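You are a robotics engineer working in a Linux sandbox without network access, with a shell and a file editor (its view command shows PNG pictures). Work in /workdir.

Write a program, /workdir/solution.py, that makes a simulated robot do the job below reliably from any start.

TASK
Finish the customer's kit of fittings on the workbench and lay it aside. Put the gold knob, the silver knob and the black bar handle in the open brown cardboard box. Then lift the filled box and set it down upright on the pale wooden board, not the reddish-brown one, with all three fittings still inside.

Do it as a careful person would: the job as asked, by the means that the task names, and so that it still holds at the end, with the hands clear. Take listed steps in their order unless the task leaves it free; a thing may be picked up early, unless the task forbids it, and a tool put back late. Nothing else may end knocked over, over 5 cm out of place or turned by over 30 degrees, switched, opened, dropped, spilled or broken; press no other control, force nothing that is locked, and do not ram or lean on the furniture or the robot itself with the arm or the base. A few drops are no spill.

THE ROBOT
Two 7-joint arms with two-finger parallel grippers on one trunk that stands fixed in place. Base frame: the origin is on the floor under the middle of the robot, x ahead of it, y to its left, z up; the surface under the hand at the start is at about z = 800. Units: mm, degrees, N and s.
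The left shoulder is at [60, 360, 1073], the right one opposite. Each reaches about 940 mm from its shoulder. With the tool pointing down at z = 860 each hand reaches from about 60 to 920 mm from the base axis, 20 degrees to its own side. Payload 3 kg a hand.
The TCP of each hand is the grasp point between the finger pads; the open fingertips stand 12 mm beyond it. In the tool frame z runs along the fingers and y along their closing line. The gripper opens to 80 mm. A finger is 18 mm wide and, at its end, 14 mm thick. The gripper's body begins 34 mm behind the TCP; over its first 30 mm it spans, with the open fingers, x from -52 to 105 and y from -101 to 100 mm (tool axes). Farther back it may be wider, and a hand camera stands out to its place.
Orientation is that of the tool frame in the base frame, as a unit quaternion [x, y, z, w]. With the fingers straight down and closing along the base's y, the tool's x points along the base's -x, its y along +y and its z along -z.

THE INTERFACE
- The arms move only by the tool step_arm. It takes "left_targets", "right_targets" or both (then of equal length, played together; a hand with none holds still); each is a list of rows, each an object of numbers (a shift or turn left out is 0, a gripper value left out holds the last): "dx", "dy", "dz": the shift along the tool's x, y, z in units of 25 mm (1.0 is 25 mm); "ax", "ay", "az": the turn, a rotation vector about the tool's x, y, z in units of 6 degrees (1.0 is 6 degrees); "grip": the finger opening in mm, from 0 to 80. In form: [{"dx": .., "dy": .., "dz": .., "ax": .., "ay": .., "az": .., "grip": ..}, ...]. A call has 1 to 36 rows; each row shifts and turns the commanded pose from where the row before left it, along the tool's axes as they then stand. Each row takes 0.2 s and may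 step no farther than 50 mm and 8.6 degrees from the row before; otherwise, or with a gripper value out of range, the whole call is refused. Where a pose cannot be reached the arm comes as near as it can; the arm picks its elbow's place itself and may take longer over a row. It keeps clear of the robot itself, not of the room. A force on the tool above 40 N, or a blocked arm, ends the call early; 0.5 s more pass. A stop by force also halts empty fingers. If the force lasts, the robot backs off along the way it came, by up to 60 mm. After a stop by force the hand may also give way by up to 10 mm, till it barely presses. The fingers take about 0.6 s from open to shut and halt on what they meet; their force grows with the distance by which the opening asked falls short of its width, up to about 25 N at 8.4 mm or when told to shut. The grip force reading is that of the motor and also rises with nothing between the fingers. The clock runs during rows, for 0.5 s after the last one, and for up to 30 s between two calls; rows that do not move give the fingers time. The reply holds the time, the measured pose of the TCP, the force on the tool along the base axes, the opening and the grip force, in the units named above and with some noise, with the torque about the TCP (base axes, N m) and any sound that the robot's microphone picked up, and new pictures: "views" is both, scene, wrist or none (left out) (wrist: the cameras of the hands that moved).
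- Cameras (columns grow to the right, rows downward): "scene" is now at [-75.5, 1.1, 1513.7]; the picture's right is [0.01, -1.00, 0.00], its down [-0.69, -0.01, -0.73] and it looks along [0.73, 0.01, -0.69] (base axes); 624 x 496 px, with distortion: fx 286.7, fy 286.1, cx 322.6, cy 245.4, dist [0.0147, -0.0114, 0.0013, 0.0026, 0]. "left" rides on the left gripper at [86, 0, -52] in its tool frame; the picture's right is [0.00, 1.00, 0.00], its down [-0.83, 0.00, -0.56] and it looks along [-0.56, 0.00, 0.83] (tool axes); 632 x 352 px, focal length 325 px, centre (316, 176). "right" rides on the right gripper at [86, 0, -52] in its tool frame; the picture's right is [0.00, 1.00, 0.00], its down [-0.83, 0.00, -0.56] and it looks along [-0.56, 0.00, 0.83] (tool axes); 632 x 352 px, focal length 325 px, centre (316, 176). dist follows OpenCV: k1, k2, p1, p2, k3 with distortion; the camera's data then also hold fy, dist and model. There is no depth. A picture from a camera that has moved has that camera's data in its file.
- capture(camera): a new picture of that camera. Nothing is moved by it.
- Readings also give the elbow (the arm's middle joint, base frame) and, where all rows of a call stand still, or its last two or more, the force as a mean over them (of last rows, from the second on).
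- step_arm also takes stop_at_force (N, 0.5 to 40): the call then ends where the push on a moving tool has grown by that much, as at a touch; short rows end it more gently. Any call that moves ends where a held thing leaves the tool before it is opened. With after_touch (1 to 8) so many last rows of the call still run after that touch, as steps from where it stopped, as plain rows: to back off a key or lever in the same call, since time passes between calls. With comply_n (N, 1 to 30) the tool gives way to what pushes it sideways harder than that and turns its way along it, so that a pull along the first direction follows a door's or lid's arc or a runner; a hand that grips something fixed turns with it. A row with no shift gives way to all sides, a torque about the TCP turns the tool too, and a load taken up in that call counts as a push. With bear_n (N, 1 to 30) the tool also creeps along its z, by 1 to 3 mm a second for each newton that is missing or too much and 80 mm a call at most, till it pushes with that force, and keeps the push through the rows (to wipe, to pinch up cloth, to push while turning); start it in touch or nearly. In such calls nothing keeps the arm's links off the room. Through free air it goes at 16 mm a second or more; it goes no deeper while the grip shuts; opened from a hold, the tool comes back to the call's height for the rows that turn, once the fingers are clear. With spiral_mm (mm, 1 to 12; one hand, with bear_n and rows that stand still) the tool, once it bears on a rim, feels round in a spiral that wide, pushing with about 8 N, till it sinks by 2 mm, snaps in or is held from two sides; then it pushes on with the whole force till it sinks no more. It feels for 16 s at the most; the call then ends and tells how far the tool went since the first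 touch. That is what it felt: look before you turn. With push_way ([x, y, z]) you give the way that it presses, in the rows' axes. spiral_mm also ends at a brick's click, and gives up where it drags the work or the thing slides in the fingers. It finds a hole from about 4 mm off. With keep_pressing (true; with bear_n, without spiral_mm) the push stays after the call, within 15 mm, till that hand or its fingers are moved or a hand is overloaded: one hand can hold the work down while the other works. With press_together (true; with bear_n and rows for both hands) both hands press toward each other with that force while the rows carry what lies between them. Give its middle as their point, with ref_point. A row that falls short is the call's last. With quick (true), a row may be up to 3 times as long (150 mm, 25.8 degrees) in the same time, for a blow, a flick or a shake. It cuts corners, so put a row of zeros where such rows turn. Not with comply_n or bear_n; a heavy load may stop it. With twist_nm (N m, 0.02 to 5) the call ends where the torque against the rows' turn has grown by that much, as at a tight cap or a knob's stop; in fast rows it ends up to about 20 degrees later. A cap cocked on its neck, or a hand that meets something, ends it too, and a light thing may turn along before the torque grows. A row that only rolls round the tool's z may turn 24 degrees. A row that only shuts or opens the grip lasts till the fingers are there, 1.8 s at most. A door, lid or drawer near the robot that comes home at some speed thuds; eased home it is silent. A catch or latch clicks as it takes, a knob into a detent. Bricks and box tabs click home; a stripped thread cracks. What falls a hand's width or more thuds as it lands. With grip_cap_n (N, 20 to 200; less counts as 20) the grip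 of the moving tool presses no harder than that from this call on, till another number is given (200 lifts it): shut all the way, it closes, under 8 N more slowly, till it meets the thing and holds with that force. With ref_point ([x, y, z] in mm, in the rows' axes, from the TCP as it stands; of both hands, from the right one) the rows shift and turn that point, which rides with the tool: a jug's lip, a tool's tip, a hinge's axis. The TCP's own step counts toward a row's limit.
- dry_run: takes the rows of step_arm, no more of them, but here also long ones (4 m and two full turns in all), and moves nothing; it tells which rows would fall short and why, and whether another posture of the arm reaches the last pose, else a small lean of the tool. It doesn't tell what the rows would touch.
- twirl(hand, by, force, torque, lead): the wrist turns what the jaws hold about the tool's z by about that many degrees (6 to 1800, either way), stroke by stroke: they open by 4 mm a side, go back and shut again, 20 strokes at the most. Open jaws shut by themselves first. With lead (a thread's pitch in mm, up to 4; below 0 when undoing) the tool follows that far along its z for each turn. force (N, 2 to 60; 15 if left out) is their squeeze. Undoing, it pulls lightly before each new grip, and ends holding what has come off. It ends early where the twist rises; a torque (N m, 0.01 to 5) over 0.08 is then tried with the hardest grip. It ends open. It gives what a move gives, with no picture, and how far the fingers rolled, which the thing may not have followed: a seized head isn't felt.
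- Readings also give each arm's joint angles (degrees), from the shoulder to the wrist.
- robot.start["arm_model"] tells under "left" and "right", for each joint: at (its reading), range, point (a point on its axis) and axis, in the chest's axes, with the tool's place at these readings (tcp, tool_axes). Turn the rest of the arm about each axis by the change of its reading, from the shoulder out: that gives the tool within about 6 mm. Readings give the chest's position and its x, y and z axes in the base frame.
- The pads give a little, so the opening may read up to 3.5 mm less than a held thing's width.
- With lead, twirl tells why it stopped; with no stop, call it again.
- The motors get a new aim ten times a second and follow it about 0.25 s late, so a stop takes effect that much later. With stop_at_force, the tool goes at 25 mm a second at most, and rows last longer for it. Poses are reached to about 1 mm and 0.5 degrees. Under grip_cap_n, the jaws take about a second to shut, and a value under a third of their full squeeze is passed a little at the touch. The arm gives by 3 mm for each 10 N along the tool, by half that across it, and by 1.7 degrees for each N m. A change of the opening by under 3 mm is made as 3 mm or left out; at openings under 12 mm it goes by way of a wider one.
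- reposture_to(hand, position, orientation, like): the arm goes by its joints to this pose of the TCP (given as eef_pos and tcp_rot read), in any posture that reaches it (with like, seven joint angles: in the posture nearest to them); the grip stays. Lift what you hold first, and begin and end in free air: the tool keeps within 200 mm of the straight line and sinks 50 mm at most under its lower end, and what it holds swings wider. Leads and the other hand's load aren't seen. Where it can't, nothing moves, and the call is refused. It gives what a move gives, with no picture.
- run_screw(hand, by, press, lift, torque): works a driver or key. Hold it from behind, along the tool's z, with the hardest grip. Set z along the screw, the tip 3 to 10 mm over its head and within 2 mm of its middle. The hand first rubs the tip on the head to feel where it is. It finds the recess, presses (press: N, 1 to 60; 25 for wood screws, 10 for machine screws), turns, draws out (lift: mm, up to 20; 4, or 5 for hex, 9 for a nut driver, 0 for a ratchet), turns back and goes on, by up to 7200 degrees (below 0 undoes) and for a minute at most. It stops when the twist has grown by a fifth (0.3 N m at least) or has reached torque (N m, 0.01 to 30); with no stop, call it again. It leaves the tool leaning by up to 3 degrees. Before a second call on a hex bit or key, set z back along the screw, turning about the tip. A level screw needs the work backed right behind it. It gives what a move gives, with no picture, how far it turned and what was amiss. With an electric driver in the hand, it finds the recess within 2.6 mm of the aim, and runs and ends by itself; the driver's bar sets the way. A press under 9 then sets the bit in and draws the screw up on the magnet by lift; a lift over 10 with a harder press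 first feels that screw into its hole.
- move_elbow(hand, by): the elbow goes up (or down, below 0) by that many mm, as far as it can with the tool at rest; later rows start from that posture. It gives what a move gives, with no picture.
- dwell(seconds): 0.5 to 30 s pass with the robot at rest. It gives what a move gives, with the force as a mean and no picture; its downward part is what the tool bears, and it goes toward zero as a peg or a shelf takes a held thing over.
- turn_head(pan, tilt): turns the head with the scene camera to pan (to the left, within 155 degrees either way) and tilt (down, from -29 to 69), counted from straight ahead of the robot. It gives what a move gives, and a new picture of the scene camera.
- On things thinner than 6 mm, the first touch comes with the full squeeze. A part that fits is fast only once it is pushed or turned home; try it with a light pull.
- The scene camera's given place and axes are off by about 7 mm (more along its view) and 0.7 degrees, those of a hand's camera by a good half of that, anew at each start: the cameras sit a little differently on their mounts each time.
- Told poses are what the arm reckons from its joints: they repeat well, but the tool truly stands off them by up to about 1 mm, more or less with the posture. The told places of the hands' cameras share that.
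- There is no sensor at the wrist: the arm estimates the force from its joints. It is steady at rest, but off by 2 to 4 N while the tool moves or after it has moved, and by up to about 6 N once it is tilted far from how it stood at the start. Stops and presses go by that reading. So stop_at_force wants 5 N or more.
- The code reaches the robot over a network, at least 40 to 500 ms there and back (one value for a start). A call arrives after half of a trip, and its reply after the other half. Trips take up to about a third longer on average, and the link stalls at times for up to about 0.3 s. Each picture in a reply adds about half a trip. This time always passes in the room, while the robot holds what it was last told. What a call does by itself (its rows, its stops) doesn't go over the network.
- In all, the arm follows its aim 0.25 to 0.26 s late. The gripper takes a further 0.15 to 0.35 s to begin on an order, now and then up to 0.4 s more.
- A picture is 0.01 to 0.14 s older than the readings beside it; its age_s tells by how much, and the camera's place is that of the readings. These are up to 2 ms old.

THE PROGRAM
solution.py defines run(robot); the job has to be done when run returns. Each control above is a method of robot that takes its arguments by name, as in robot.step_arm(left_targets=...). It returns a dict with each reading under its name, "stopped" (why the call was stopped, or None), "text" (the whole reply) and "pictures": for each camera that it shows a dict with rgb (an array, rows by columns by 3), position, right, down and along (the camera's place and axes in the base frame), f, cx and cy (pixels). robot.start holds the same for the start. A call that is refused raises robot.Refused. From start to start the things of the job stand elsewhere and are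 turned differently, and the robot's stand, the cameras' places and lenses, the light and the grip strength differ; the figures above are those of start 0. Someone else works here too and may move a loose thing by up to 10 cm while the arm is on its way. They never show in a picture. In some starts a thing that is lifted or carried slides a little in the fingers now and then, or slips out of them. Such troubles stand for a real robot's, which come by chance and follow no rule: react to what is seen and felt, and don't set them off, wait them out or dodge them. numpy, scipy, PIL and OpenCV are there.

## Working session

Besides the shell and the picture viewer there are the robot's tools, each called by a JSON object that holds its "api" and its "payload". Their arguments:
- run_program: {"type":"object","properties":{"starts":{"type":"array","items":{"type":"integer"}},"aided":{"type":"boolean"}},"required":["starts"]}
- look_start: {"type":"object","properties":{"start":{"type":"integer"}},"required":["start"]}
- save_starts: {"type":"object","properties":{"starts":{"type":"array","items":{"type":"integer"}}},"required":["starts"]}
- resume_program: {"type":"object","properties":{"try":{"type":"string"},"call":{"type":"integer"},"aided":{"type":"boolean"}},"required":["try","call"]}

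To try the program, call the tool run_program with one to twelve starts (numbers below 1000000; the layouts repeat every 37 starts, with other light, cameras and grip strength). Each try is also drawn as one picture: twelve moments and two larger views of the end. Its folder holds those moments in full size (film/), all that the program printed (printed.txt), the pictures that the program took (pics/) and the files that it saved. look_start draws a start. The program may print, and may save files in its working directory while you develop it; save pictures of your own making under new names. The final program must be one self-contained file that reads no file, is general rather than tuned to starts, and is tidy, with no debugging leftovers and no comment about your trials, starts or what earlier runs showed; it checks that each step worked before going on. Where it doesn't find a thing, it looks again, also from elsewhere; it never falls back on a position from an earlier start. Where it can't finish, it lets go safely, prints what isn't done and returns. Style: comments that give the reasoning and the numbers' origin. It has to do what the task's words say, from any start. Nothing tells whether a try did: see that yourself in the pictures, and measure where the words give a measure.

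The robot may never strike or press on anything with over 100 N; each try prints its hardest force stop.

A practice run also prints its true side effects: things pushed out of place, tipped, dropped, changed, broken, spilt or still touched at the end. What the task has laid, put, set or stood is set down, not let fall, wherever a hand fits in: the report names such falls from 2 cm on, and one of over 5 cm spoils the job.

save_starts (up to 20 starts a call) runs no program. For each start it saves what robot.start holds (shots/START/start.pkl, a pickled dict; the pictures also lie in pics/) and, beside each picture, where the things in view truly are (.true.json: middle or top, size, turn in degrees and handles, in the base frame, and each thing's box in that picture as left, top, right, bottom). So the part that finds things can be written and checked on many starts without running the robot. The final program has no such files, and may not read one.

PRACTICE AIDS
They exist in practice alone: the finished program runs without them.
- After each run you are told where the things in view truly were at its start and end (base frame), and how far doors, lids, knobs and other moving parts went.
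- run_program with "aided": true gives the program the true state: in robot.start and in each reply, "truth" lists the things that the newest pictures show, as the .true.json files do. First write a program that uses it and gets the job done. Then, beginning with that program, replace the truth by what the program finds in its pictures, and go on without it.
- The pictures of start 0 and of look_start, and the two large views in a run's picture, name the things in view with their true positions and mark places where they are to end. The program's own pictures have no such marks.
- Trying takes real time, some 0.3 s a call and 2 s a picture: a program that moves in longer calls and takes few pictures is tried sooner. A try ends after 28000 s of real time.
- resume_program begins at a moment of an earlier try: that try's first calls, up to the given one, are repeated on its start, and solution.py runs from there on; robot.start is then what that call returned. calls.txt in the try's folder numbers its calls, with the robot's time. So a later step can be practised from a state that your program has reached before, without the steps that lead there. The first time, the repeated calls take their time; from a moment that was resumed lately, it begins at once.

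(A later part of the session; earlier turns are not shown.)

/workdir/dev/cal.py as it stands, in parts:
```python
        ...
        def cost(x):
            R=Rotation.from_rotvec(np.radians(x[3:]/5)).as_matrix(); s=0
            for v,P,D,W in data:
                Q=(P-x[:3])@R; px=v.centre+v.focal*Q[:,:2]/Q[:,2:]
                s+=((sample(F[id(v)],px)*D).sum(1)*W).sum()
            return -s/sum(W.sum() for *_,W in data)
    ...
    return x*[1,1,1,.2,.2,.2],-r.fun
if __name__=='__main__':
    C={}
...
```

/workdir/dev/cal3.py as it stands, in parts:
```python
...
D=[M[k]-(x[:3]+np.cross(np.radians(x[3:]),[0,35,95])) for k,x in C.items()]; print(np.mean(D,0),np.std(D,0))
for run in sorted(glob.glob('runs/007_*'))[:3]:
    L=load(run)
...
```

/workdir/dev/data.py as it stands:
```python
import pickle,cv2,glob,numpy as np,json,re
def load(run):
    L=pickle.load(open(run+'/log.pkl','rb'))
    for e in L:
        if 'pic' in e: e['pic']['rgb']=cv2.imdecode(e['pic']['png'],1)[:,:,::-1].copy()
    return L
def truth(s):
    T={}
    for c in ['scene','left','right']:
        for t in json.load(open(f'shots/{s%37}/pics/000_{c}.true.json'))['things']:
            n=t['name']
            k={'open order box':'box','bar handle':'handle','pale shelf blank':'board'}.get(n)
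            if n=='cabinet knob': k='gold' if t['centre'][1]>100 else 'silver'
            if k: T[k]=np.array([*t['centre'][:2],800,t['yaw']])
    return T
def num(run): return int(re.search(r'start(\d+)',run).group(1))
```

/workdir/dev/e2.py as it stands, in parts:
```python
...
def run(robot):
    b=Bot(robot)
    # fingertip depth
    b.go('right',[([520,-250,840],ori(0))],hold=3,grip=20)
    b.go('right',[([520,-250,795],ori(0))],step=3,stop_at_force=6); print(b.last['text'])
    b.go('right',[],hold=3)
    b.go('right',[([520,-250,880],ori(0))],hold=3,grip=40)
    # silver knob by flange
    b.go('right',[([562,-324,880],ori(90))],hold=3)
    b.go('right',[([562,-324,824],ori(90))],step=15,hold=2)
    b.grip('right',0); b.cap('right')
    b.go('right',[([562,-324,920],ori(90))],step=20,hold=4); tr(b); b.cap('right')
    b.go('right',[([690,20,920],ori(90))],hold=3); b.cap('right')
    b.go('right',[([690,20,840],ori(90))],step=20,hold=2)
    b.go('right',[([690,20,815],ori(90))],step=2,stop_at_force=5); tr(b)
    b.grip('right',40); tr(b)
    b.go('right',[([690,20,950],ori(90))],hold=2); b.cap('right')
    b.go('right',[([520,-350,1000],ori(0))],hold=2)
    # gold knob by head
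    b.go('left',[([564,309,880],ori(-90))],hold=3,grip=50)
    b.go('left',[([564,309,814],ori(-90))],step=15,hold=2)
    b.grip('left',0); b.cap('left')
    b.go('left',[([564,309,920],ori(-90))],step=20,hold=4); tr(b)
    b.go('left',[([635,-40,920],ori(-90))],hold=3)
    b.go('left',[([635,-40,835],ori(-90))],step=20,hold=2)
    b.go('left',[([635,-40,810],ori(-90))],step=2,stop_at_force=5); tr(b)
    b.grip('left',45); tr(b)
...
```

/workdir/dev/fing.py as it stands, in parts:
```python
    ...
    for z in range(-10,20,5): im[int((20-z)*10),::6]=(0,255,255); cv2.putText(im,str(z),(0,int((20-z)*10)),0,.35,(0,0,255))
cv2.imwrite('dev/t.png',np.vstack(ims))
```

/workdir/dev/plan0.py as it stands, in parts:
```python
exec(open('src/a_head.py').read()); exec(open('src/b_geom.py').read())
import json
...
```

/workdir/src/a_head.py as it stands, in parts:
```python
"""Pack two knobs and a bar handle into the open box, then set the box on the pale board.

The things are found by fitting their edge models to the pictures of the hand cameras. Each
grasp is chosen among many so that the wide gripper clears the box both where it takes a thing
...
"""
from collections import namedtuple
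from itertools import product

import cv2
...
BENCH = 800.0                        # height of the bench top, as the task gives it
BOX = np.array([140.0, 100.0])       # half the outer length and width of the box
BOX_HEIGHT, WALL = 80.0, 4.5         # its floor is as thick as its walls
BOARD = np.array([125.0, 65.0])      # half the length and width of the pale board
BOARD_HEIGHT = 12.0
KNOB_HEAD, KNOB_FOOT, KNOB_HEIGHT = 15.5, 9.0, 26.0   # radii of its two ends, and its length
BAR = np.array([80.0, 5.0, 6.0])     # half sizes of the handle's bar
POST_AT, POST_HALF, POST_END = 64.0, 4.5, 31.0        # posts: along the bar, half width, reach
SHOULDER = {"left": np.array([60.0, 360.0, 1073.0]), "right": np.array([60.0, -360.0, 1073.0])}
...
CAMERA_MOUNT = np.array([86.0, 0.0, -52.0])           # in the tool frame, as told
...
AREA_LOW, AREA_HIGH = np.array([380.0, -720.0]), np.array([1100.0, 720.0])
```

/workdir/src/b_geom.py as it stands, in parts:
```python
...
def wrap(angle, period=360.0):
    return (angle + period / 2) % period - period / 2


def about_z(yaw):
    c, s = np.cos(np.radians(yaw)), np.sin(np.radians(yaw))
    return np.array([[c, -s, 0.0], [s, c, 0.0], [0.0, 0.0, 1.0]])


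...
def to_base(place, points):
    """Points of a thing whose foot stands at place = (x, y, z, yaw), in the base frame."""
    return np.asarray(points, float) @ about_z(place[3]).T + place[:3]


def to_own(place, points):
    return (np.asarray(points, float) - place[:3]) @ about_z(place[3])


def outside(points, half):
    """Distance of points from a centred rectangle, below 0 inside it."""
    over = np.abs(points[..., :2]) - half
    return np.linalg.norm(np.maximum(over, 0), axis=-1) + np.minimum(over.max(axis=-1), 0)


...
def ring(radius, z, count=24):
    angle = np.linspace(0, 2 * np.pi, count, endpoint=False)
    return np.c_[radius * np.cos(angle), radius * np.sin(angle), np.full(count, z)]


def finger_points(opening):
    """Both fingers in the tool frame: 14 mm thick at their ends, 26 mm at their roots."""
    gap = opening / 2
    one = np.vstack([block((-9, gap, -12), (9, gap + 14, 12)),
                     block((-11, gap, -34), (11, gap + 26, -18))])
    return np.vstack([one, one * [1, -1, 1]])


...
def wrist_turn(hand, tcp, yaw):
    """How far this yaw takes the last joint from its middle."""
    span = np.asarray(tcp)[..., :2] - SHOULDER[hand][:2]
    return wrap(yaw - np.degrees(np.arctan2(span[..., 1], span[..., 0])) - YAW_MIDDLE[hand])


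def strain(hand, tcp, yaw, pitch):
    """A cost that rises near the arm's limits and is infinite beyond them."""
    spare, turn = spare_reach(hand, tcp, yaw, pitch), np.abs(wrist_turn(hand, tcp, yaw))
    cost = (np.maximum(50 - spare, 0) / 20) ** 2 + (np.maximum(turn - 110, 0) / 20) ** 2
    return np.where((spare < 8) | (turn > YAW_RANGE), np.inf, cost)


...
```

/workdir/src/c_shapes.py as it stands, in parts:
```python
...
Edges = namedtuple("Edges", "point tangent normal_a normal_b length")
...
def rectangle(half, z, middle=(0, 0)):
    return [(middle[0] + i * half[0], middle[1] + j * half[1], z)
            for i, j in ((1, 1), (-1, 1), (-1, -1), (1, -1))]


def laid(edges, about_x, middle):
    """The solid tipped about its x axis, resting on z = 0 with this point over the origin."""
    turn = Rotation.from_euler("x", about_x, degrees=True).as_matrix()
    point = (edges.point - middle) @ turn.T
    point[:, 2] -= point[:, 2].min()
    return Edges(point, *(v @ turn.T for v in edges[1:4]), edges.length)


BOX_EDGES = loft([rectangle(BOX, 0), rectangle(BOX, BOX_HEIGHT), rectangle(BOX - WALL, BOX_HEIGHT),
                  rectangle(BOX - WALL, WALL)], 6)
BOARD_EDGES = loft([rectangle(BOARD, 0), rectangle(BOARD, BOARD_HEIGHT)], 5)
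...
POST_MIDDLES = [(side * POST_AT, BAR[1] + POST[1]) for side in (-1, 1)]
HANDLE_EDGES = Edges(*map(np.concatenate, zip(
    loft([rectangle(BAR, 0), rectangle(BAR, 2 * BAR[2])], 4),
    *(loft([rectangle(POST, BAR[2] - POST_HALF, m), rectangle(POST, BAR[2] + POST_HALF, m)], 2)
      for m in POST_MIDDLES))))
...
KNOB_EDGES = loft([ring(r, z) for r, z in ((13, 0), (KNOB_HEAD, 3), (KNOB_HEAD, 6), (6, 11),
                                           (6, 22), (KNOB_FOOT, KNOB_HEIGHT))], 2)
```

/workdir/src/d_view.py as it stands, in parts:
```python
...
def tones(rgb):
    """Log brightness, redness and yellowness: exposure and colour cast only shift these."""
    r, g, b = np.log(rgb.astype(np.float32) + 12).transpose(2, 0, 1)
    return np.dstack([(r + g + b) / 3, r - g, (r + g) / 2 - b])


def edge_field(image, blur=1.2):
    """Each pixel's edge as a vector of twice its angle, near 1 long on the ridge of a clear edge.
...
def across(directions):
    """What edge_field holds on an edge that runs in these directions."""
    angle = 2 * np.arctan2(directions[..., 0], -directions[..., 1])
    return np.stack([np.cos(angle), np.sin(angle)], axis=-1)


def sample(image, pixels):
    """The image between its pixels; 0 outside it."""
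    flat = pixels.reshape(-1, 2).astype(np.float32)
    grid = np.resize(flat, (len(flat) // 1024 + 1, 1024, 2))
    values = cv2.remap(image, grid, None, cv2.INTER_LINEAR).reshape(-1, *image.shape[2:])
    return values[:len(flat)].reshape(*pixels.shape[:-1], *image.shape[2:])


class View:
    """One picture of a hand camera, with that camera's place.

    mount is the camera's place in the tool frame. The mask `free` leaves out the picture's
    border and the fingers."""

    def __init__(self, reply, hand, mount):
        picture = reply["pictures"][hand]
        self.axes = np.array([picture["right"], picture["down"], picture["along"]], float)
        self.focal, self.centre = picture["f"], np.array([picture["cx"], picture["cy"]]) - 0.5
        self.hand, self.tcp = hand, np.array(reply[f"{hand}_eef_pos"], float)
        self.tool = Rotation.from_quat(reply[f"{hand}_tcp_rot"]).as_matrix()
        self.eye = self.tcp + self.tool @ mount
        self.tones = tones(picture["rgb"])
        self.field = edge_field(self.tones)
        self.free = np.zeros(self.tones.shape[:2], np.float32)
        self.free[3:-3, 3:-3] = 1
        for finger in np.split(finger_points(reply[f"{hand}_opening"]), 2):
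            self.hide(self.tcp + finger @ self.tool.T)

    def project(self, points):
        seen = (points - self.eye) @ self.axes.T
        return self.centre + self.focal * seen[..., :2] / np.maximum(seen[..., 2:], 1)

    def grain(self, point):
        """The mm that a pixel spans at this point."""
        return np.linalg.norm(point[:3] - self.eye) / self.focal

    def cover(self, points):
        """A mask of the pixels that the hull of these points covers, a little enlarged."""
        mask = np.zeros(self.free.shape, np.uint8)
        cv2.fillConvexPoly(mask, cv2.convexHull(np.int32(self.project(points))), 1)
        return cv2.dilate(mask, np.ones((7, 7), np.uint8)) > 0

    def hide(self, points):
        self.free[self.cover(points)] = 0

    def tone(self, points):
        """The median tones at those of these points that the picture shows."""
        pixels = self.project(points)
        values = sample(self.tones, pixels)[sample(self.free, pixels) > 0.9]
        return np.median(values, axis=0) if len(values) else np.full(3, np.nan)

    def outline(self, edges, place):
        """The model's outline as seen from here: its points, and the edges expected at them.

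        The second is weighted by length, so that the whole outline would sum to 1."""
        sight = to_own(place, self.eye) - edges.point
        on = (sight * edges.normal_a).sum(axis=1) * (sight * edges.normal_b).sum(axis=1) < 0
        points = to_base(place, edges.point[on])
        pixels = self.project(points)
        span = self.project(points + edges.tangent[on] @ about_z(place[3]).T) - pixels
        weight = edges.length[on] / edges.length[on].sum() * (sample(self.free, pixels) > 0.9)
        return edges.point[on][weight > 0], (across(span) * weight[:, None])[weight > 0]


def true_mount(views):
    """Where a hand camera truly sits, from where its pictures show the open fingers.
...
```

```bash
cd /workdir && python3 - <<'E'
import re
p='src/a_head.py'; s=open(p).read()
s=s.replace("from collections import namedtuple\n","from collections import namedtuple\nfrom copy import copy\n")
s=s.rstrip()+'''

# The TCP travels this high: 36 mm are left between the rim and a thing that hangs 14 mm under it.
TRAVEL = BENCH + BOX_HEIGHT + 50
# The box is carried over the tools on the bench (31 mm at most, plus its own sag), and yet so
# low that it would come to no harm if it slipped.
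BOX_LIFT = 42.0
FITTINGS = ("gold knob", "silver knob", "bar handle")
TRIES = 7                            # for each fitting, and for the box


class Snag(Exception):
    """A step didn't go as planned."""
'''
open(p,'w').write(s)

p='src/b_geom.py'; s=open(p).read()
s=s.replace('''def finger_points(opening):''','''def patch(half, z, middle=(0, 0)):
    """Points all over a level rectangle."""
    steps = product(np.linspace(-1, 1, 9), np.linspace(-1, 1, 5))
    return np.array([(middle[0] + i * half[0], middle[1] + j * half[1], z) for i, j in steps])


def thinned(points, cell=5.0):
    """The points as seen from above, one for each cell."""
    return points[np.unique(np.round(points[:, :2] / cell), axis=0, return_index=True)[1]]


def finger_points(opening):''')
s=s.replace('''def strain(hand''','''def way(hand, start, end):
    """The change from one pose to another, with the yaw turned the way that the wrist allows."""
    change = np.subtract(end, start)
    bearings = [np.degrees(np.arctan2(*(pose[:2] - SHOULDER[hand][:2])[::-1]))
                for pose in (start, end)]
    change[3] = (wrist_turn(hand, end[:3], end[3]) - wrist_turn(hand, start[:3], start[3])
                 + bearings[1] - bearings[0])
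    return change


def at_height(pose, z):
    return np.array([*pose[:2], z, *pose[3:]])


def strain(hand''')
open(p,'w').write(s)

p='src/c_shapes.py'; s=open(p).read()
s=s.replace('''def laid(edges, about_x, middle):
    """The solid tipped about its x axis, resting on z = 0 with this point over the origin."""
    turn = Rotation.from_euler("x", about_x, degrees=True).as_matrix()
    point = (edges.point - middle) @ turn.T
    point[:, 2] -= point[:, 2].min()
    return Edges(point, *(v @ turn.T for v in edges[1:4]), edges.length)
''','''def tipped(edges, about_x, middle):
    """The solid tipped about its x axis, resting on z = 0 with this point over the origin."""
    turn = Rotation.from_euler("x", about_x, degrees=True).as_matrix()
    point = (edges.point - middle) @ turn.T
    point[:, 2] -= point[:, 2].min()
    return Edges(point, *(v @ turn.T for v in edges[1:4]), edges.length)
''')
s=s.rstrip()+'''

# One way that a thing can lie: its edges, the height of its outline from above, the yaws to
# try, patches of its surface that show its colour, and the places where it can be held.
Lie = namedtuple("Lie", "edges height yaws patches holds")
# A hold: where in the thing's frame, the tool's yaw there, the thing's width, and a cost.
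Hold = namedtuple("Hold", "x y yaw width cost")
Thing = namedtuple("Thing", "name lie place")

ALL_ROUND = [Hold(0, 0, yaw, 2 * KNOB_HEAD, 0) for yaw in range(0, 360, 15)]
KNOB_LIES = [
    Lie(KNOB_EDGES, 6, [0], [np.vstack([ring(12, 7), ring(5, KNOB_HEIGHT, 12)])], ALL_ROUND),
    # After a fall it may stand on its foot, or lie on the rims of its head and foot, which
    # tips it by 18 degrees more than a right angle.
    Lie(tipped(KNOB_EDGES, 180, (0, 0, 0)), 21, [0], [ring(9, KNOB_HEIGHT)], ALL_ROUND),
    Lie(tipped(KNOB_EDGES, 108, (0, 0, 6)), 12, range(0, 360, 10),
        [np.vstack([patch((8, 2), 24), patch((3, 5), 15, (0, -12))])],
        [Hold(0, 0, yaw, 2 * KNOB_HEAD, 0) for yaw in (90, 270)])]
# The handle is best held across the middle of its bar. Where it lies along a wall of the box,
# the wide gripper fits only at a post.
BAR_HOLDS = [Hold(x, 0, yaw, 2 * BAR[1], (x / 30) ** 2)
             for x in (0, -15, 15, -30, 30, -45, 45) for yaw in (0, 180)]
POST_HOLDS = [Hold(x, y + 2, yaw, 2 * POST_HALF, 4) for x, y in POST_MIDDLES for yaw in (90, 270)]
HANDLE_LIES = [
    Lie(HANDLE_EDGES, 2 * BAR[2], range(0, 360, 3),
        [patch((35, 2), 2 * BAR[2], (x, 0)) for x in (-38, 38)]
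        + [patch((1.5, 9), BAR[2] + POST_HALF, middle) for middle in POST_MIDDLES],
        BAR_HOLDS + POST_HOLDS),
    # After a fall it may lie on the back of its bar, with the posts up.
    Lie(tipped(HANDLE_EDGES, 90, (0, 0, BAR[2])), 2 * BAR[1], range(0, 180, 3),
        [patch((25, 2), 2 * BAR[1], (x, 0)) for x in (-27, 27)], BAR_HOLDS[:10])]

# For each thing: its lies, the least score of its outline, and the spans of its redness and
# yellowness (see tones) against the bench. The spans take in light and shade; they tell gold
# from silver, the pale board from the reddish one, and the handle from its shadow.
Kind = namedtuple("Kind", "lies least redness yellowness")
KINDS = {
    "box": Kind([Lie(BOX_EDGES, BOX_HEIGHT, range(0, 180, 2), [patch(BOX - 20, BOX_HEIGHT)], [])],
                0.33, (0.07, 0.22), (0.02, 0.26)),
    "board": Kind([Lie(BOARD_EDGES, BOARD_HEIGHT, range(0, 180, 2),
                       [patch(BOARD - 12, BOARD_HEIGHT)], [])], 0.42, (-0.01, 0.08), (0.0, 0.13)),
    "gold knob": Kind(KNOB_LIES, 0.33, (-0.03, 0.17), (0.0, 0.6)),
    "silver knob": Kind(KNOB_LIES, 0.33, (-0.25, 0.01), (-0.5, -0.04)),
    "bar handle": Kind(HANDLE_LIES, 0.3, (-0.25, 0.0), (-0.5, -0.06))}


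def body(thing):
    """Points all along a thing's edges, in the base frame."""
    return to_base(thing.place, thing.lie.edges.point)


def contains(box, thing):
    return (thing.place[2] > box.place[2] + WALL / 2
            and outside(to_own(box.place, body(thing)), BOX).max() < 0)
'''
open(p,'w').write(s)

p='src/d_view.py'; s=open(p).read()
s=s.replace('''    mount is the camera's place in the tool frame. The mask `free` leaves out the picture's
    border and the fingers."""''','''    mount is the camera's place in the tool frame. The mask `free` leaves out the picture's
    border and the fingers."""''')
s=s.replace('''            self.hide(self.tcp + finger @ self.tool.T)
''','''            self.free[self.cover(self.tcp + finger @ self.tool.T)] = 0
''')
s=s.replace('''        cv2.fillConvexPoly(mask, cv2.convexHull(np.int32(self.project(points))), 1)
''','''        ahead = points[(points - self.eye) @ self.axes[2] > 10]
        if len(ahead):
            cv2.fillConvexPoly(mask, cv2.convexHull(np.int32(self.project(ahead))), 1)
''')
s=s.replace('''    def hide(self, points):
        self.free[self.cover(points)] = 0
''','''    def only(self, mask):
        """This view with all but these pixels left out."""
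        view = copy(self)
        view.free = self.free * mask
        return view

    def shows(self, points):
        return sample(self.free, self.project(points)) > 0.9
''')
s=s.replace('''        pixels = self.project(points)
        values = sample(self.tones, pixels)[sample(self.free, pixels) > 0.9]
        return np.median(values, axis=0) if len(values) else np.full(3, np.nan)
''','''        values = sample(self.tones, self.project(points))[self.shows(points)]
        return np.median(values, axis=0) if len(values) else np.full(3, np.nan)
''')
s=s.replace("edges.length[on].sum() * (sample(self.free, pixels) > 0.9)","edges.length[on].sum() * self.shows(points)")
s=s.replace("def __init__(self, reply, hand, mount):","def __init__(self, reply, hand, mount=CAMERA_MOUNT, bench_tone=0.0):")
s=s.replace('''self.tones = tones(picture["rgb"])
''','''self.tones = tones(picture["rgb"])
        self.bench_tone = bench_tone
''')
s=s.replace('''        """The median tones at those of these points that the picture shows."""''','''        """The median tones, against the bench's, at those of these points that are shown."""''')
s=s.replace("np.median(values, axis=0) if len(values)","np.median(values, axis=0) - self.bench_tone if len(values)")
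s=s.replace('''    mount is the camera's place in the tool frame. The mask `free` leaves out the picture's
    border and the fingers."""''','''    mount is the camera's place in the tool frame, and bench_tone how it shows the bare bench.
    The mask `free` leaves out the picture's border and the fingers."""''')
s=s.replace("self.hand, self.tcp = hand, np.array","self.tcp = np.array")
open(p,'w').write(s)
E
cat > src/e_find.py <<'E'


# ---------------------------------------------------------------------------- finding things

def plan_view(view, z, low, high, cell):
    """The picture's edges and its mask on the level z, from above; columns run along x."""
    x, y = np.meshgrid(np.arange(low[0], high[0], cell), np.arange(low[1], high[1], cell))
    pixels = view.project(np.dstack([x, y, np.full_like(x, z)]))
    nearest = view.grain(np.array([*view.eye[:2], z]))
    image = cv2.GaussianBlur(view.tones, (0, 0), max(0.4 * cell / nearest, 0.3))
    free = cv2.erode(np.float32(sample(view.free, pixels) > 0.9), np.ones((5, 5), np.uint8))
    return edge_field(sample(image, pixels), 1.0) * free[..., None], free


def guesses(view, lie, level, low, high, cell=2.0):
    """The places in this area where the lie's outline from above matches the picture, best first."""
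    edges = lie.edges
    rim = ((edges.normal_a[:, 2] * edges.normal_b[:, 2] < 1e-6) & (np.abs(edges.tangent[:, 2]) < 0.7)
           & (np.abs(edges.point[:, 2] - lie.height) < 7))
    radius = int(np.linalg.norm(edges.point[rim, :2], axis=1).max() / cell) + 2
    low, high = low - radius * cell, high + radius * cell
    field, free = plan_view(view, level + lie.height, low, high, cell)
    column, row, width, depth = cv2.boundingRect(np.uint8(free))
    if min(width, depth) == 0:
        return []
    field = np.pad(field[row:row + depth, column:column + width], [(radius,) * 2] * 2 + [(0, 0)])
    scores = []
    for yaw in lie.yaws:
        template = np.zeros((2 * radius + 1, 2 * radius + 1, 2), np.float32)
        at = np.int32(np.round(edges.point[rim] @ about_z(yaw).T / cell)) + radius
        np.add.at(template, (at[:, 1], at[:, 0]),
                  across(edges.tangent[rim] @ about_z(yaw).T) * edges.length[rim, None])
        scores.append(cv2.matchTemplate(field, template, cv2.TM_CCORR))
    best, turn = np.max(scores, axis=0), np.argmax(scores, axis=0)
    peaks = np.argwhere((best == ndimage.maximum_filter(best, 5)) & (best > 0))
    peaks = peaks[np.argsort(-best[tuple(peaks.T)])[:40]]
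    return [np.array([*(low + cell * np.array([column + j, row + i])), level, lie.yaws[turn[i, j]]])
            for i, j in peaks]


def fit(view, edges, place, turns=True):
    """Slide and turn the model, in ever finer steps, onto the edges in the picture.

    Gives the place, how well the shown part of the outline matches (0 to about 1), and how
    large that part is (0 to 1)."""
    place = np.array(place, float)
    radius = np.linalg.norm(edges.point[:, :2], axis=1).max()
    shifts = np.array(list(product(range(-3, 4), range(-3, 4), [0])))
    for step in np.array([1.8, 1.0, 0.35]) * view.grain(place):
        yaws = np.degrees(step / radius) * 1.5 * (np.arange(-2, 3) if turns else np.zeros(1))
        points, expected = view.outline(edges, place)
        shown = np.linalg.norm(expected, axis=1).sum()
        if shown == 0:
            return place, 0.0, 0.0
        moved = np.array([to_base(place + [0, 0, 0, yaw], points) for yaw in yaws])
        pixels = view.project(moved[:, None] + step * shifts[:, None])
        score = (sample(view.field, pixels) * expected).sum(axis=(2, 3))
        i, j = np.unravel_index(score.argmax(), score.shape)
        place += [*(step * shifts[j]), yaws[i]]
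    return place, score.max() / shown, shown


def has_colour(view, kind, lie, place):
    """Whether the picture shows some of the thing's patches, and all of those in its colour."""
    shown = np.array([view.tone(to_base(place, points))[1:] for points in lie.patches])
    shown = shown[~np.isnan(shown[:, 0])]
    low, high = np.transpose([kind.redness, kind.yellowness])
    return len(shown) > 0 and bool(((low < shown) & (shown < high)).all())


def find(name, view, level, low, high):
    """The places in this area where the thing seems to rest on this level, each with its score.

    A little of an outline can match by chance, so the score also rises with the part shown."""
    kind, found = KINDS[name], []
    for lie in kind.lies:
        likely = (guess for guess in guesses(view, lie, level, low, high)
                  if has_colour(view, kind, lie, guess))
        for guess in islice(likely, 5):
            place, match, shown = fit(view, lie.edges, guess, len(lie.yaws) > 1)
            # The other lies come of a fall, so they have to match clearly better.
            score = match * shown / (shown + 0.3) * (1.0 if lie is kind.lies[0] else 0.9)
            if score > kind.least and has_colour(view, kind, lie, place):
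                found.append((score, Thing(name, lie, place)))
    return found


def stands_still(view, box):
    """Whether the box's long and short edges, as far as shown, are both where they were."""
    edges = box.lie.edges
    for axis in (0, 1):
        along = np.abs(edges.tangent[:, axis]) > 0.9
        _, match, shown = fit(view, Edges(*(v[along] for v in edges)), box.place)
        if shown > 0.12 and match < 0.35:
            return False
    return True


def roughness(view, points):
    """How strong the picture's edges are at these points: 0.2 on bare wood, 1 on an outline.

    What the picture doesn't show counts as middling."""
    strength = np.linalg.norm(sample(view.field, view.project(points)), axis=-1)
    return np.percentile(np.where(view.shows(points), strength, 0.5), 95, axis=-1)
E
sed -i 's/from itertools import product/from itertools import islice, product/' src/a_head.py
cat > dev/common.py <<'E'
import sys,glob; sys.path.insert(0,'dev')
from data import *
for f in sorted(glob.glob('src/*.py')): exec(compile(open(f).read(),f,'exec'))
np.set_printoptions(precision=2,suppress=True,linewidth=200)
def reply(e):
    h=e['hand']; return {'pictures':{h:e['pic']},h+'_eef_pos':e['pos'],h+'_tcp_rot':e['rot'],h+'_opening':e['opening']}
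def fixT(T):
    h=T['handle'].copy(); h[3]+=180; h[:3]=to_base(h,[0,-13,0]); T['handle']=h; return T
FULL={'gold':'gold knob','silver':'silver knob','handle':'bar handle','box':'box','board':'board'}
def things(s): return {FULL[k]:Thing(FULL[k],KINDS[FULL[k]].lies[0],p) for k,p in fixT(truth(s)).items()}
E
cat > dev/det.py <<'E'
from common import *
import time,collections
from multiprocessing import Pool
cv2.setNumThreads(1)
for k in KINDS: KINDS[k]=KINDS[k]._replace(least=0.15)
def one(run):
    R=[]
    L=load(run); T=things(num(run)); M={};B={}
    for e in L:
        h=e['hand']
        if h not in M:
            M[h]=true_mount([View(reply(e),h)]); B[h]=View(reply(e),h,M[h]).tone(patch((200,350),800,(750,250 if h=='left' else -300)))
        v=View(reply(e),h,M[h],B[h])
        for k in KINDS:
            if e['tag']!='survey' and k!=FULL[e['tag']]: continue
            t=time.time()
            w=v if k=='box' else v.only(~v.cover(body(T['box'])))
            lo,hi=(AREA_LOW,AREA_HIGH) if e['tag']=='survey' else (T[k].place[:2]-120,T[k].place[:2]+120)
            F=find(k,w,800,lo,hi); t=time.time()-t
            per={'box':180,'board':180,'bar handle':360}.get(k,1)
            rows=[(sc,np.linalg.norm(th.place[:2]-T[k].place[:2]),abs(wrap(th.place[3]-T[k].place[3],per)),[i for i,l in enumerate(KINDS[k].lies) if l is th.lie][0],th.place) for sc,th in F]
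            R.append(dict(s=num(run),tag=e['tag'],h=h,k=k,rows=rows,t=t,vis=w.shows(body(T[k])).mean()))
    return R
with Pool(2) as p: R=sum(p.map(one,sorted(glob.glob('runs/007_*'))),[])
for k in KINDS:
    for sv in (True,False):
        G=[r for r in R if r['k']==k and (r['tag']=='survey')==sv]
        ok=lambda x:x[1]<8 and x[2]<5 and x[3]==0
        good=[max([x[0] for x in r['rows'] if ok(x)],default=0) for r in G if r['vis']>.7]
        bad=sorted([(round(x[0],2),r['s'],r['h'][0],round(x[1]),round(x[2]),x[3],round(max([y[0] for y in r['rows'] if ok(y)],default=0),2)) for r in G for x in r['rows'] if not ok(x)],reverse=True)
        print(k,'survey' if sv else 'close','t',round(np.mean([r['t'] for r in G]),2),'good',np.sort(good)[:6],'\n    bad',[tuple(map(lambda v:v if isinstance(v,str) else float(v),b)) for b in bad[:4]])
E
time python3 dev/det.py
```

```text
box survey t 1.07 good [0.   0.   0.   0.42 0.45 0.46] 
    bad [(0.5, 59.0, 'l', 10.0, 0.0, 0.0, 0.0), (0.49, 59.0, 'l', 21.0, 0.0, 0.0, 0.0), (0.49, 59.0, 'l', 20.0, 0.0, 0.0, 0.0), (0.49, 50.0, 'l', 9.0, 0.0, 0.0, 0.0)]
box close t 0.62 good [0.54 0.54 0.54 0.55 0.56 0.56] 
    bad [(0.5, 53.0, 'r', 24.0, 0.0, 0.0, 0.59), (0.49, 46.0, 'r', 23.0, 1.0, 0.0, 0.56), (0.48, 47.0, 'r', 22.0, 0.0, 0.0, 0.54), (0.48, 38.0, 'r', 41.0, 0.0, 0.0, 0.6)]
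board survey t 1.12 good [0.   0.59 0.6  0.61 0.65 0.67] 
    bad [(0.7, 50.0, 'r', 10.0, 1.0, 0.0, 0.0), (0.69, 50.0, 'r', 10.0, 1.0, 0.0, 0.0), (0.69, 50.0, 'r', 10.0, 1.0, 0.0, 0.0), (0.49, 38.0, 'l', 17.0, 0.0, 0.0, 0.59)]
board close t 0.57 good [0.6  0.62 0.65 0.67 0.69 0.7 ] 
    bad [(0.49, 50.0, 'r', 16.0, 1.0, 0.0, 0.73), (0.47, 47.0, 'r', 16.0, 1.0, 0.0, 0.73), (0.46, 53.0, 'r', 15.0, 0.0, 0.0, 0.76), (0.46, 47.0, 'r', 18.0, 0.0, 0.0, 0.73)]
gold knob survey t 0.67 good [0.47 0.55 0.56 0.57 0.57 0.57] 
    bad [(0.46, 38.0, 'l', 8.0, 0.0, 1.0, 0.6), (0.41, 59.0, 'l', 10.0, 0.0, 1.0, 0.67), (0.4, 58.0, 'l', 1.0, 0.0, 1.0, 0.57), (0.4, 39.0, 'l', 8.0, 0.0, 1.0, 0.57)]
gold knob close t 0.12 good [0.45 0.46 0.47 0.5  0.5  0.52] 
    bad [(0.35, 40.0, 'l', 5.0, 0.0, 1.0, 0.66), (0.31, 58.0, 'l', 1.0, 0.0, 1.0, 0.57), (0.3, 71.0, 'l', 3.0, 0.0, 1.0, 0.54), (0.3, 50.0, 'l', 0.0, 0.0, 1.0, 0.59)]
silver knob survey t 0.67 good [0.   0.37 0.4  0.46 0.5  0.51] 
    bad [(0.44, 46.0, 'r', 1.0, 0.0, 1.0, 0.51), (0.42, 40.0, 'r', 4.0, 0.0, 1.0, 0.53), (0.39, 39.0, 'r', 7.0, 0.0, 1.0, 0.61), (0.36, 58.0, 'r', 4.0, 0.0, 1.0, 0.46)]
silver knob close t 0.12 good [0.38 0.41 0.41 0.45 0.46 0.47] 
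    bad [(0.31, 48.0, 'r', 7.0, 0.0, 1.0, 0.38), (0.27, 40.0, 'r', 7.0, 0.0, 1.0, 0.5), (0.27, 38.0, 'r', 5.0, 0.0, 1.0, 0.46), (0.26, 53.0, 'r', 4.0, 0.0, 1.0, 0.49)]
bar handle survey t 2.27 good [0.   0.46 0.47 0.48 0.48 0.48] 
    bad [(0.47, 48.0, 'l', 259.0, 148.0, 0.0, 0.53), (0.46, 48.0, 'l', 249.0, 149.0, 1.0, 0.53), (0.46, 48.0, 'l', 247.0, 148.0, 0.0, 0.53), (0.45, 59.0, 'l', 5.0, 1.0, 1.0, 0.52)]
bar handle close t 0.68 good [0.38 0.41 0.45 0.48 0.5  0.5 ] 
    bad [(0.45, 59.0, 'l', 3.0, 0.0, 1.0, 0.61), (0.44, 71.0, 'l', 10.0, 0.0, 0.0, 0.53), (0.4, 38.0, 'l', 2.0, 180.0, 1.0, 0.56), (0.36, 37.0, 'l', 5.0, 1.0, 1.0, 0.53)]
real	1m31.148s
user	2m54.246s
sys	0m5.555s
```

```bash
cd /workdir && cat > dev/show.py <<'E'
from common import *
def draw(v,rgb,ths,col=(0,255,0)):
    im=rgb[:,:,::-1].copy()
    for t in ths:
        pts,_=v.outline(t.lie.edges,t.place)
        for u in v.project(to_base(t.place,pts)): cv2.circle(im,tuple(np.int32(np.round(u))),0,col,-1)
    return im
if __name__=='__main__':
  ims=[]
  for run in sorted(glob.glob('runs/007_*')):
    L=load(run); T=things(num(run))
    for e in L[:2]:
        h=e['hand']; k='bar handle' if h=='left' else 'silver knob'
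        M=true_mount([View(reply(e),h)]); B=View(reply(e),h,M).tone(patch((200,350),800,(750,250 if h=='left' else -300)))
        v=View(reply(e),h,M,B); w=v.only(~v.cover(body(T['box'])))
        F=find(k,w,800,AREA_LOW,AREA_HIGH)
        good=[t for s,t in F if np.linalg.norm(t.place[:2]-T[k].place[:2])<8]; bad=[t for s,t in F if np.linalg.norm(t.place[:2]-T[k].place[:2])>30]
        if not good or bad:
            print(num(run),k,len(good),len(bad),[w.tone(to_base(T[k].place,p)) for p in T[k].lie.patches],[[w.tone(to_base(t.place,p)) for p in t.lie.patches] for t in bad[:1]])
            ims.append(draw(w,e['pic']['rgb'],bad[:1],(0,0,255)))
  while len(ims)%2: ims.append(ims[0]*0)
  cv2.imwrite('dev/t.png',np.vstack([np.hstack(ims[i:i+2]) for i in range(0,len(ims),2)]))
E
python3 dev/show.py
```

```text
37 bar handle 1 3 [array([-0.06, -0.05, -0.15], dtype=float32), array([-0.06, -0.05, -0.15], dtype=float32), array([-0.11, -0.04, -0.14], dtype=float32), array([-0.05, -0.05, -0.16], dtype=float32)] [[array([-0.67, -0.08, -0.23], dtype=float32), array([-0.64, -0.08, -0.21], dtype=float32)]]
38 bar handle 1 2 [array([-0.14, -0.04, -0.13], dtype=float32), array([-0.15, -0.04, -0.13], dtype=float32), array([-0.14, -0.05, -0.14], dtype=float32), array([-0.2 , -0.03, -0.12], dtype=float32)] [[array([-0.72, -0.06, -0.18], dtype=float32), array([-0.73, -0.05, -0.17], dtype=float32)]]
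39 bar handle 2 8 [array([-0.03, -0.02, -0.09], dtype=float32), array([-0.04, -0.02, -0.1 ], dtype=float32), array([-0.16, -0.05, -0.14], dtype=float32), array([-0.16, -0.05, -0.15], dtype=float32)] [[array([-0.71, -0.1 , -0.24], dtype=float32), array([-0.65, -0.09, -0.21], dtype=float32), array([-0.62, -0.09, -0.19], dtype=float32), array([-0.59, -0.05, -0.17], dtype=float32)]]
40 bar handle 1 3 [array([-0.39, -0.07, -0.19], dtype=float32), array([-0.36, -0.08, -0.2 ], dtype=float32), array([-0.16, -0.06, -0.16], dtype=float32), array([-0.43, -0.07, -0.16], dtype=float32)] [[array([-0.54, -0.03, -0.1 ], dtype=float32), array([-0.61, -0.04, -0.12], dtype=float32), array([-0.03, -0.06, -0.15], dtype=float32), array([nan, nan, nan])]]
47 bar handle 0 10 [array([-0.24, -0.04, -0.13], dtype=float32), array([-0.18, -0.04, -0.12], dtype=float32), array([-0.25, -0.02, -0.07], dtype=float32), array([-0.24, -0.04, -0.13], dtype=float32)] [[array([-0.86, -0.04, -0.22], dtype=float32), array([-0.86, -0.07, -0.22], dtype=float32), array([-0.76, -0.07, -0.18], dtype=float32), array([-0.24, -0.03, -0.08], dtype=float32)]]
48 bar handle 2 8 [array([-0.62, -0.05, -0.15], dtype=float32), array([-0.7 , -0.05, -0.16], dtype=float32), array([-0.28, -0.05, -0.15], dtype=float32), array([-0.29, -0.06, -0.16], dtype=float32)] [[array([-0.84, -0.03, -0.19], dtype=float32), array([-0.86, -0.05, -0.22], dtype=float32), array([-0.83, -0.11, -0.23], dtype=float32), array([-0.22, -0.03, -0.07], dtype=float32)]]
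53 bar handle 1 4 [array([-0.3 , -0.05, -0.16], dtype=float32), array([-0.25, -0.05, -0.14], dtype=float32), array([-0.26, -0.06, -0.17], dtype=float32), array([-0.2 , -0.04, -0.14], dtype=float32)] [[array([-0.69, -0.06, -0.23], dtype=float32), array([-0.68, -0.07, -0.21], dtype=float32)]]
58 bar handle 1 3 [array([-0.17, -0.04, -0.14], dtype=float32), array([-0.19, -0.04, -0.15], dtype=float32), array([-0.16, -0.04, -0.15], dtype=float32), array([-0.2 , -0.05, -0.17], dtype=float32)] [[array([-0.92, -0.15, -0.34], dtype=float32), array([-0.86, -0.12, -0.29], dtype=float32)]]
59 bar handle 3 3 [array([-0.16, -0.02, -0.06], dtype=float32), array([-0.22, -0.02, -0.06], dtype=float32), array([-0.17, -0.05, -0.17], dtype=float32), array([-0.23, -0.05, -0.15], dtype=float32)] [[array([-0.82, -0.01, -0.17], dtype=float32), array([-0.72, -0.03, -0.12], dtype=float32), array([-0.61, -0.06, -0.16], dtype=float32), array([-0.2 , -0.02, -0.07], dtype=float32)]]
71 bar handle 1 2 [array([-0.3 , -0.05, -0.14], dtype=float32), array([-0.23, -0.05, -0.13], dtype=float32), array([-0.29, -0.05, -0.16], dtype=float32), array([-0.21, -0.04, -0.11], dtype=float32)] [[array([ 0.29, -0.04, -0.12], dtype=float32), array([ 0.3 , -0.04, -0.11], dtype=float32), array([ 0.44, -0.03, -0.1 ], dtype=float32), array([ 0.69, -0.03, -0.09], dtype=float32)]]
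```

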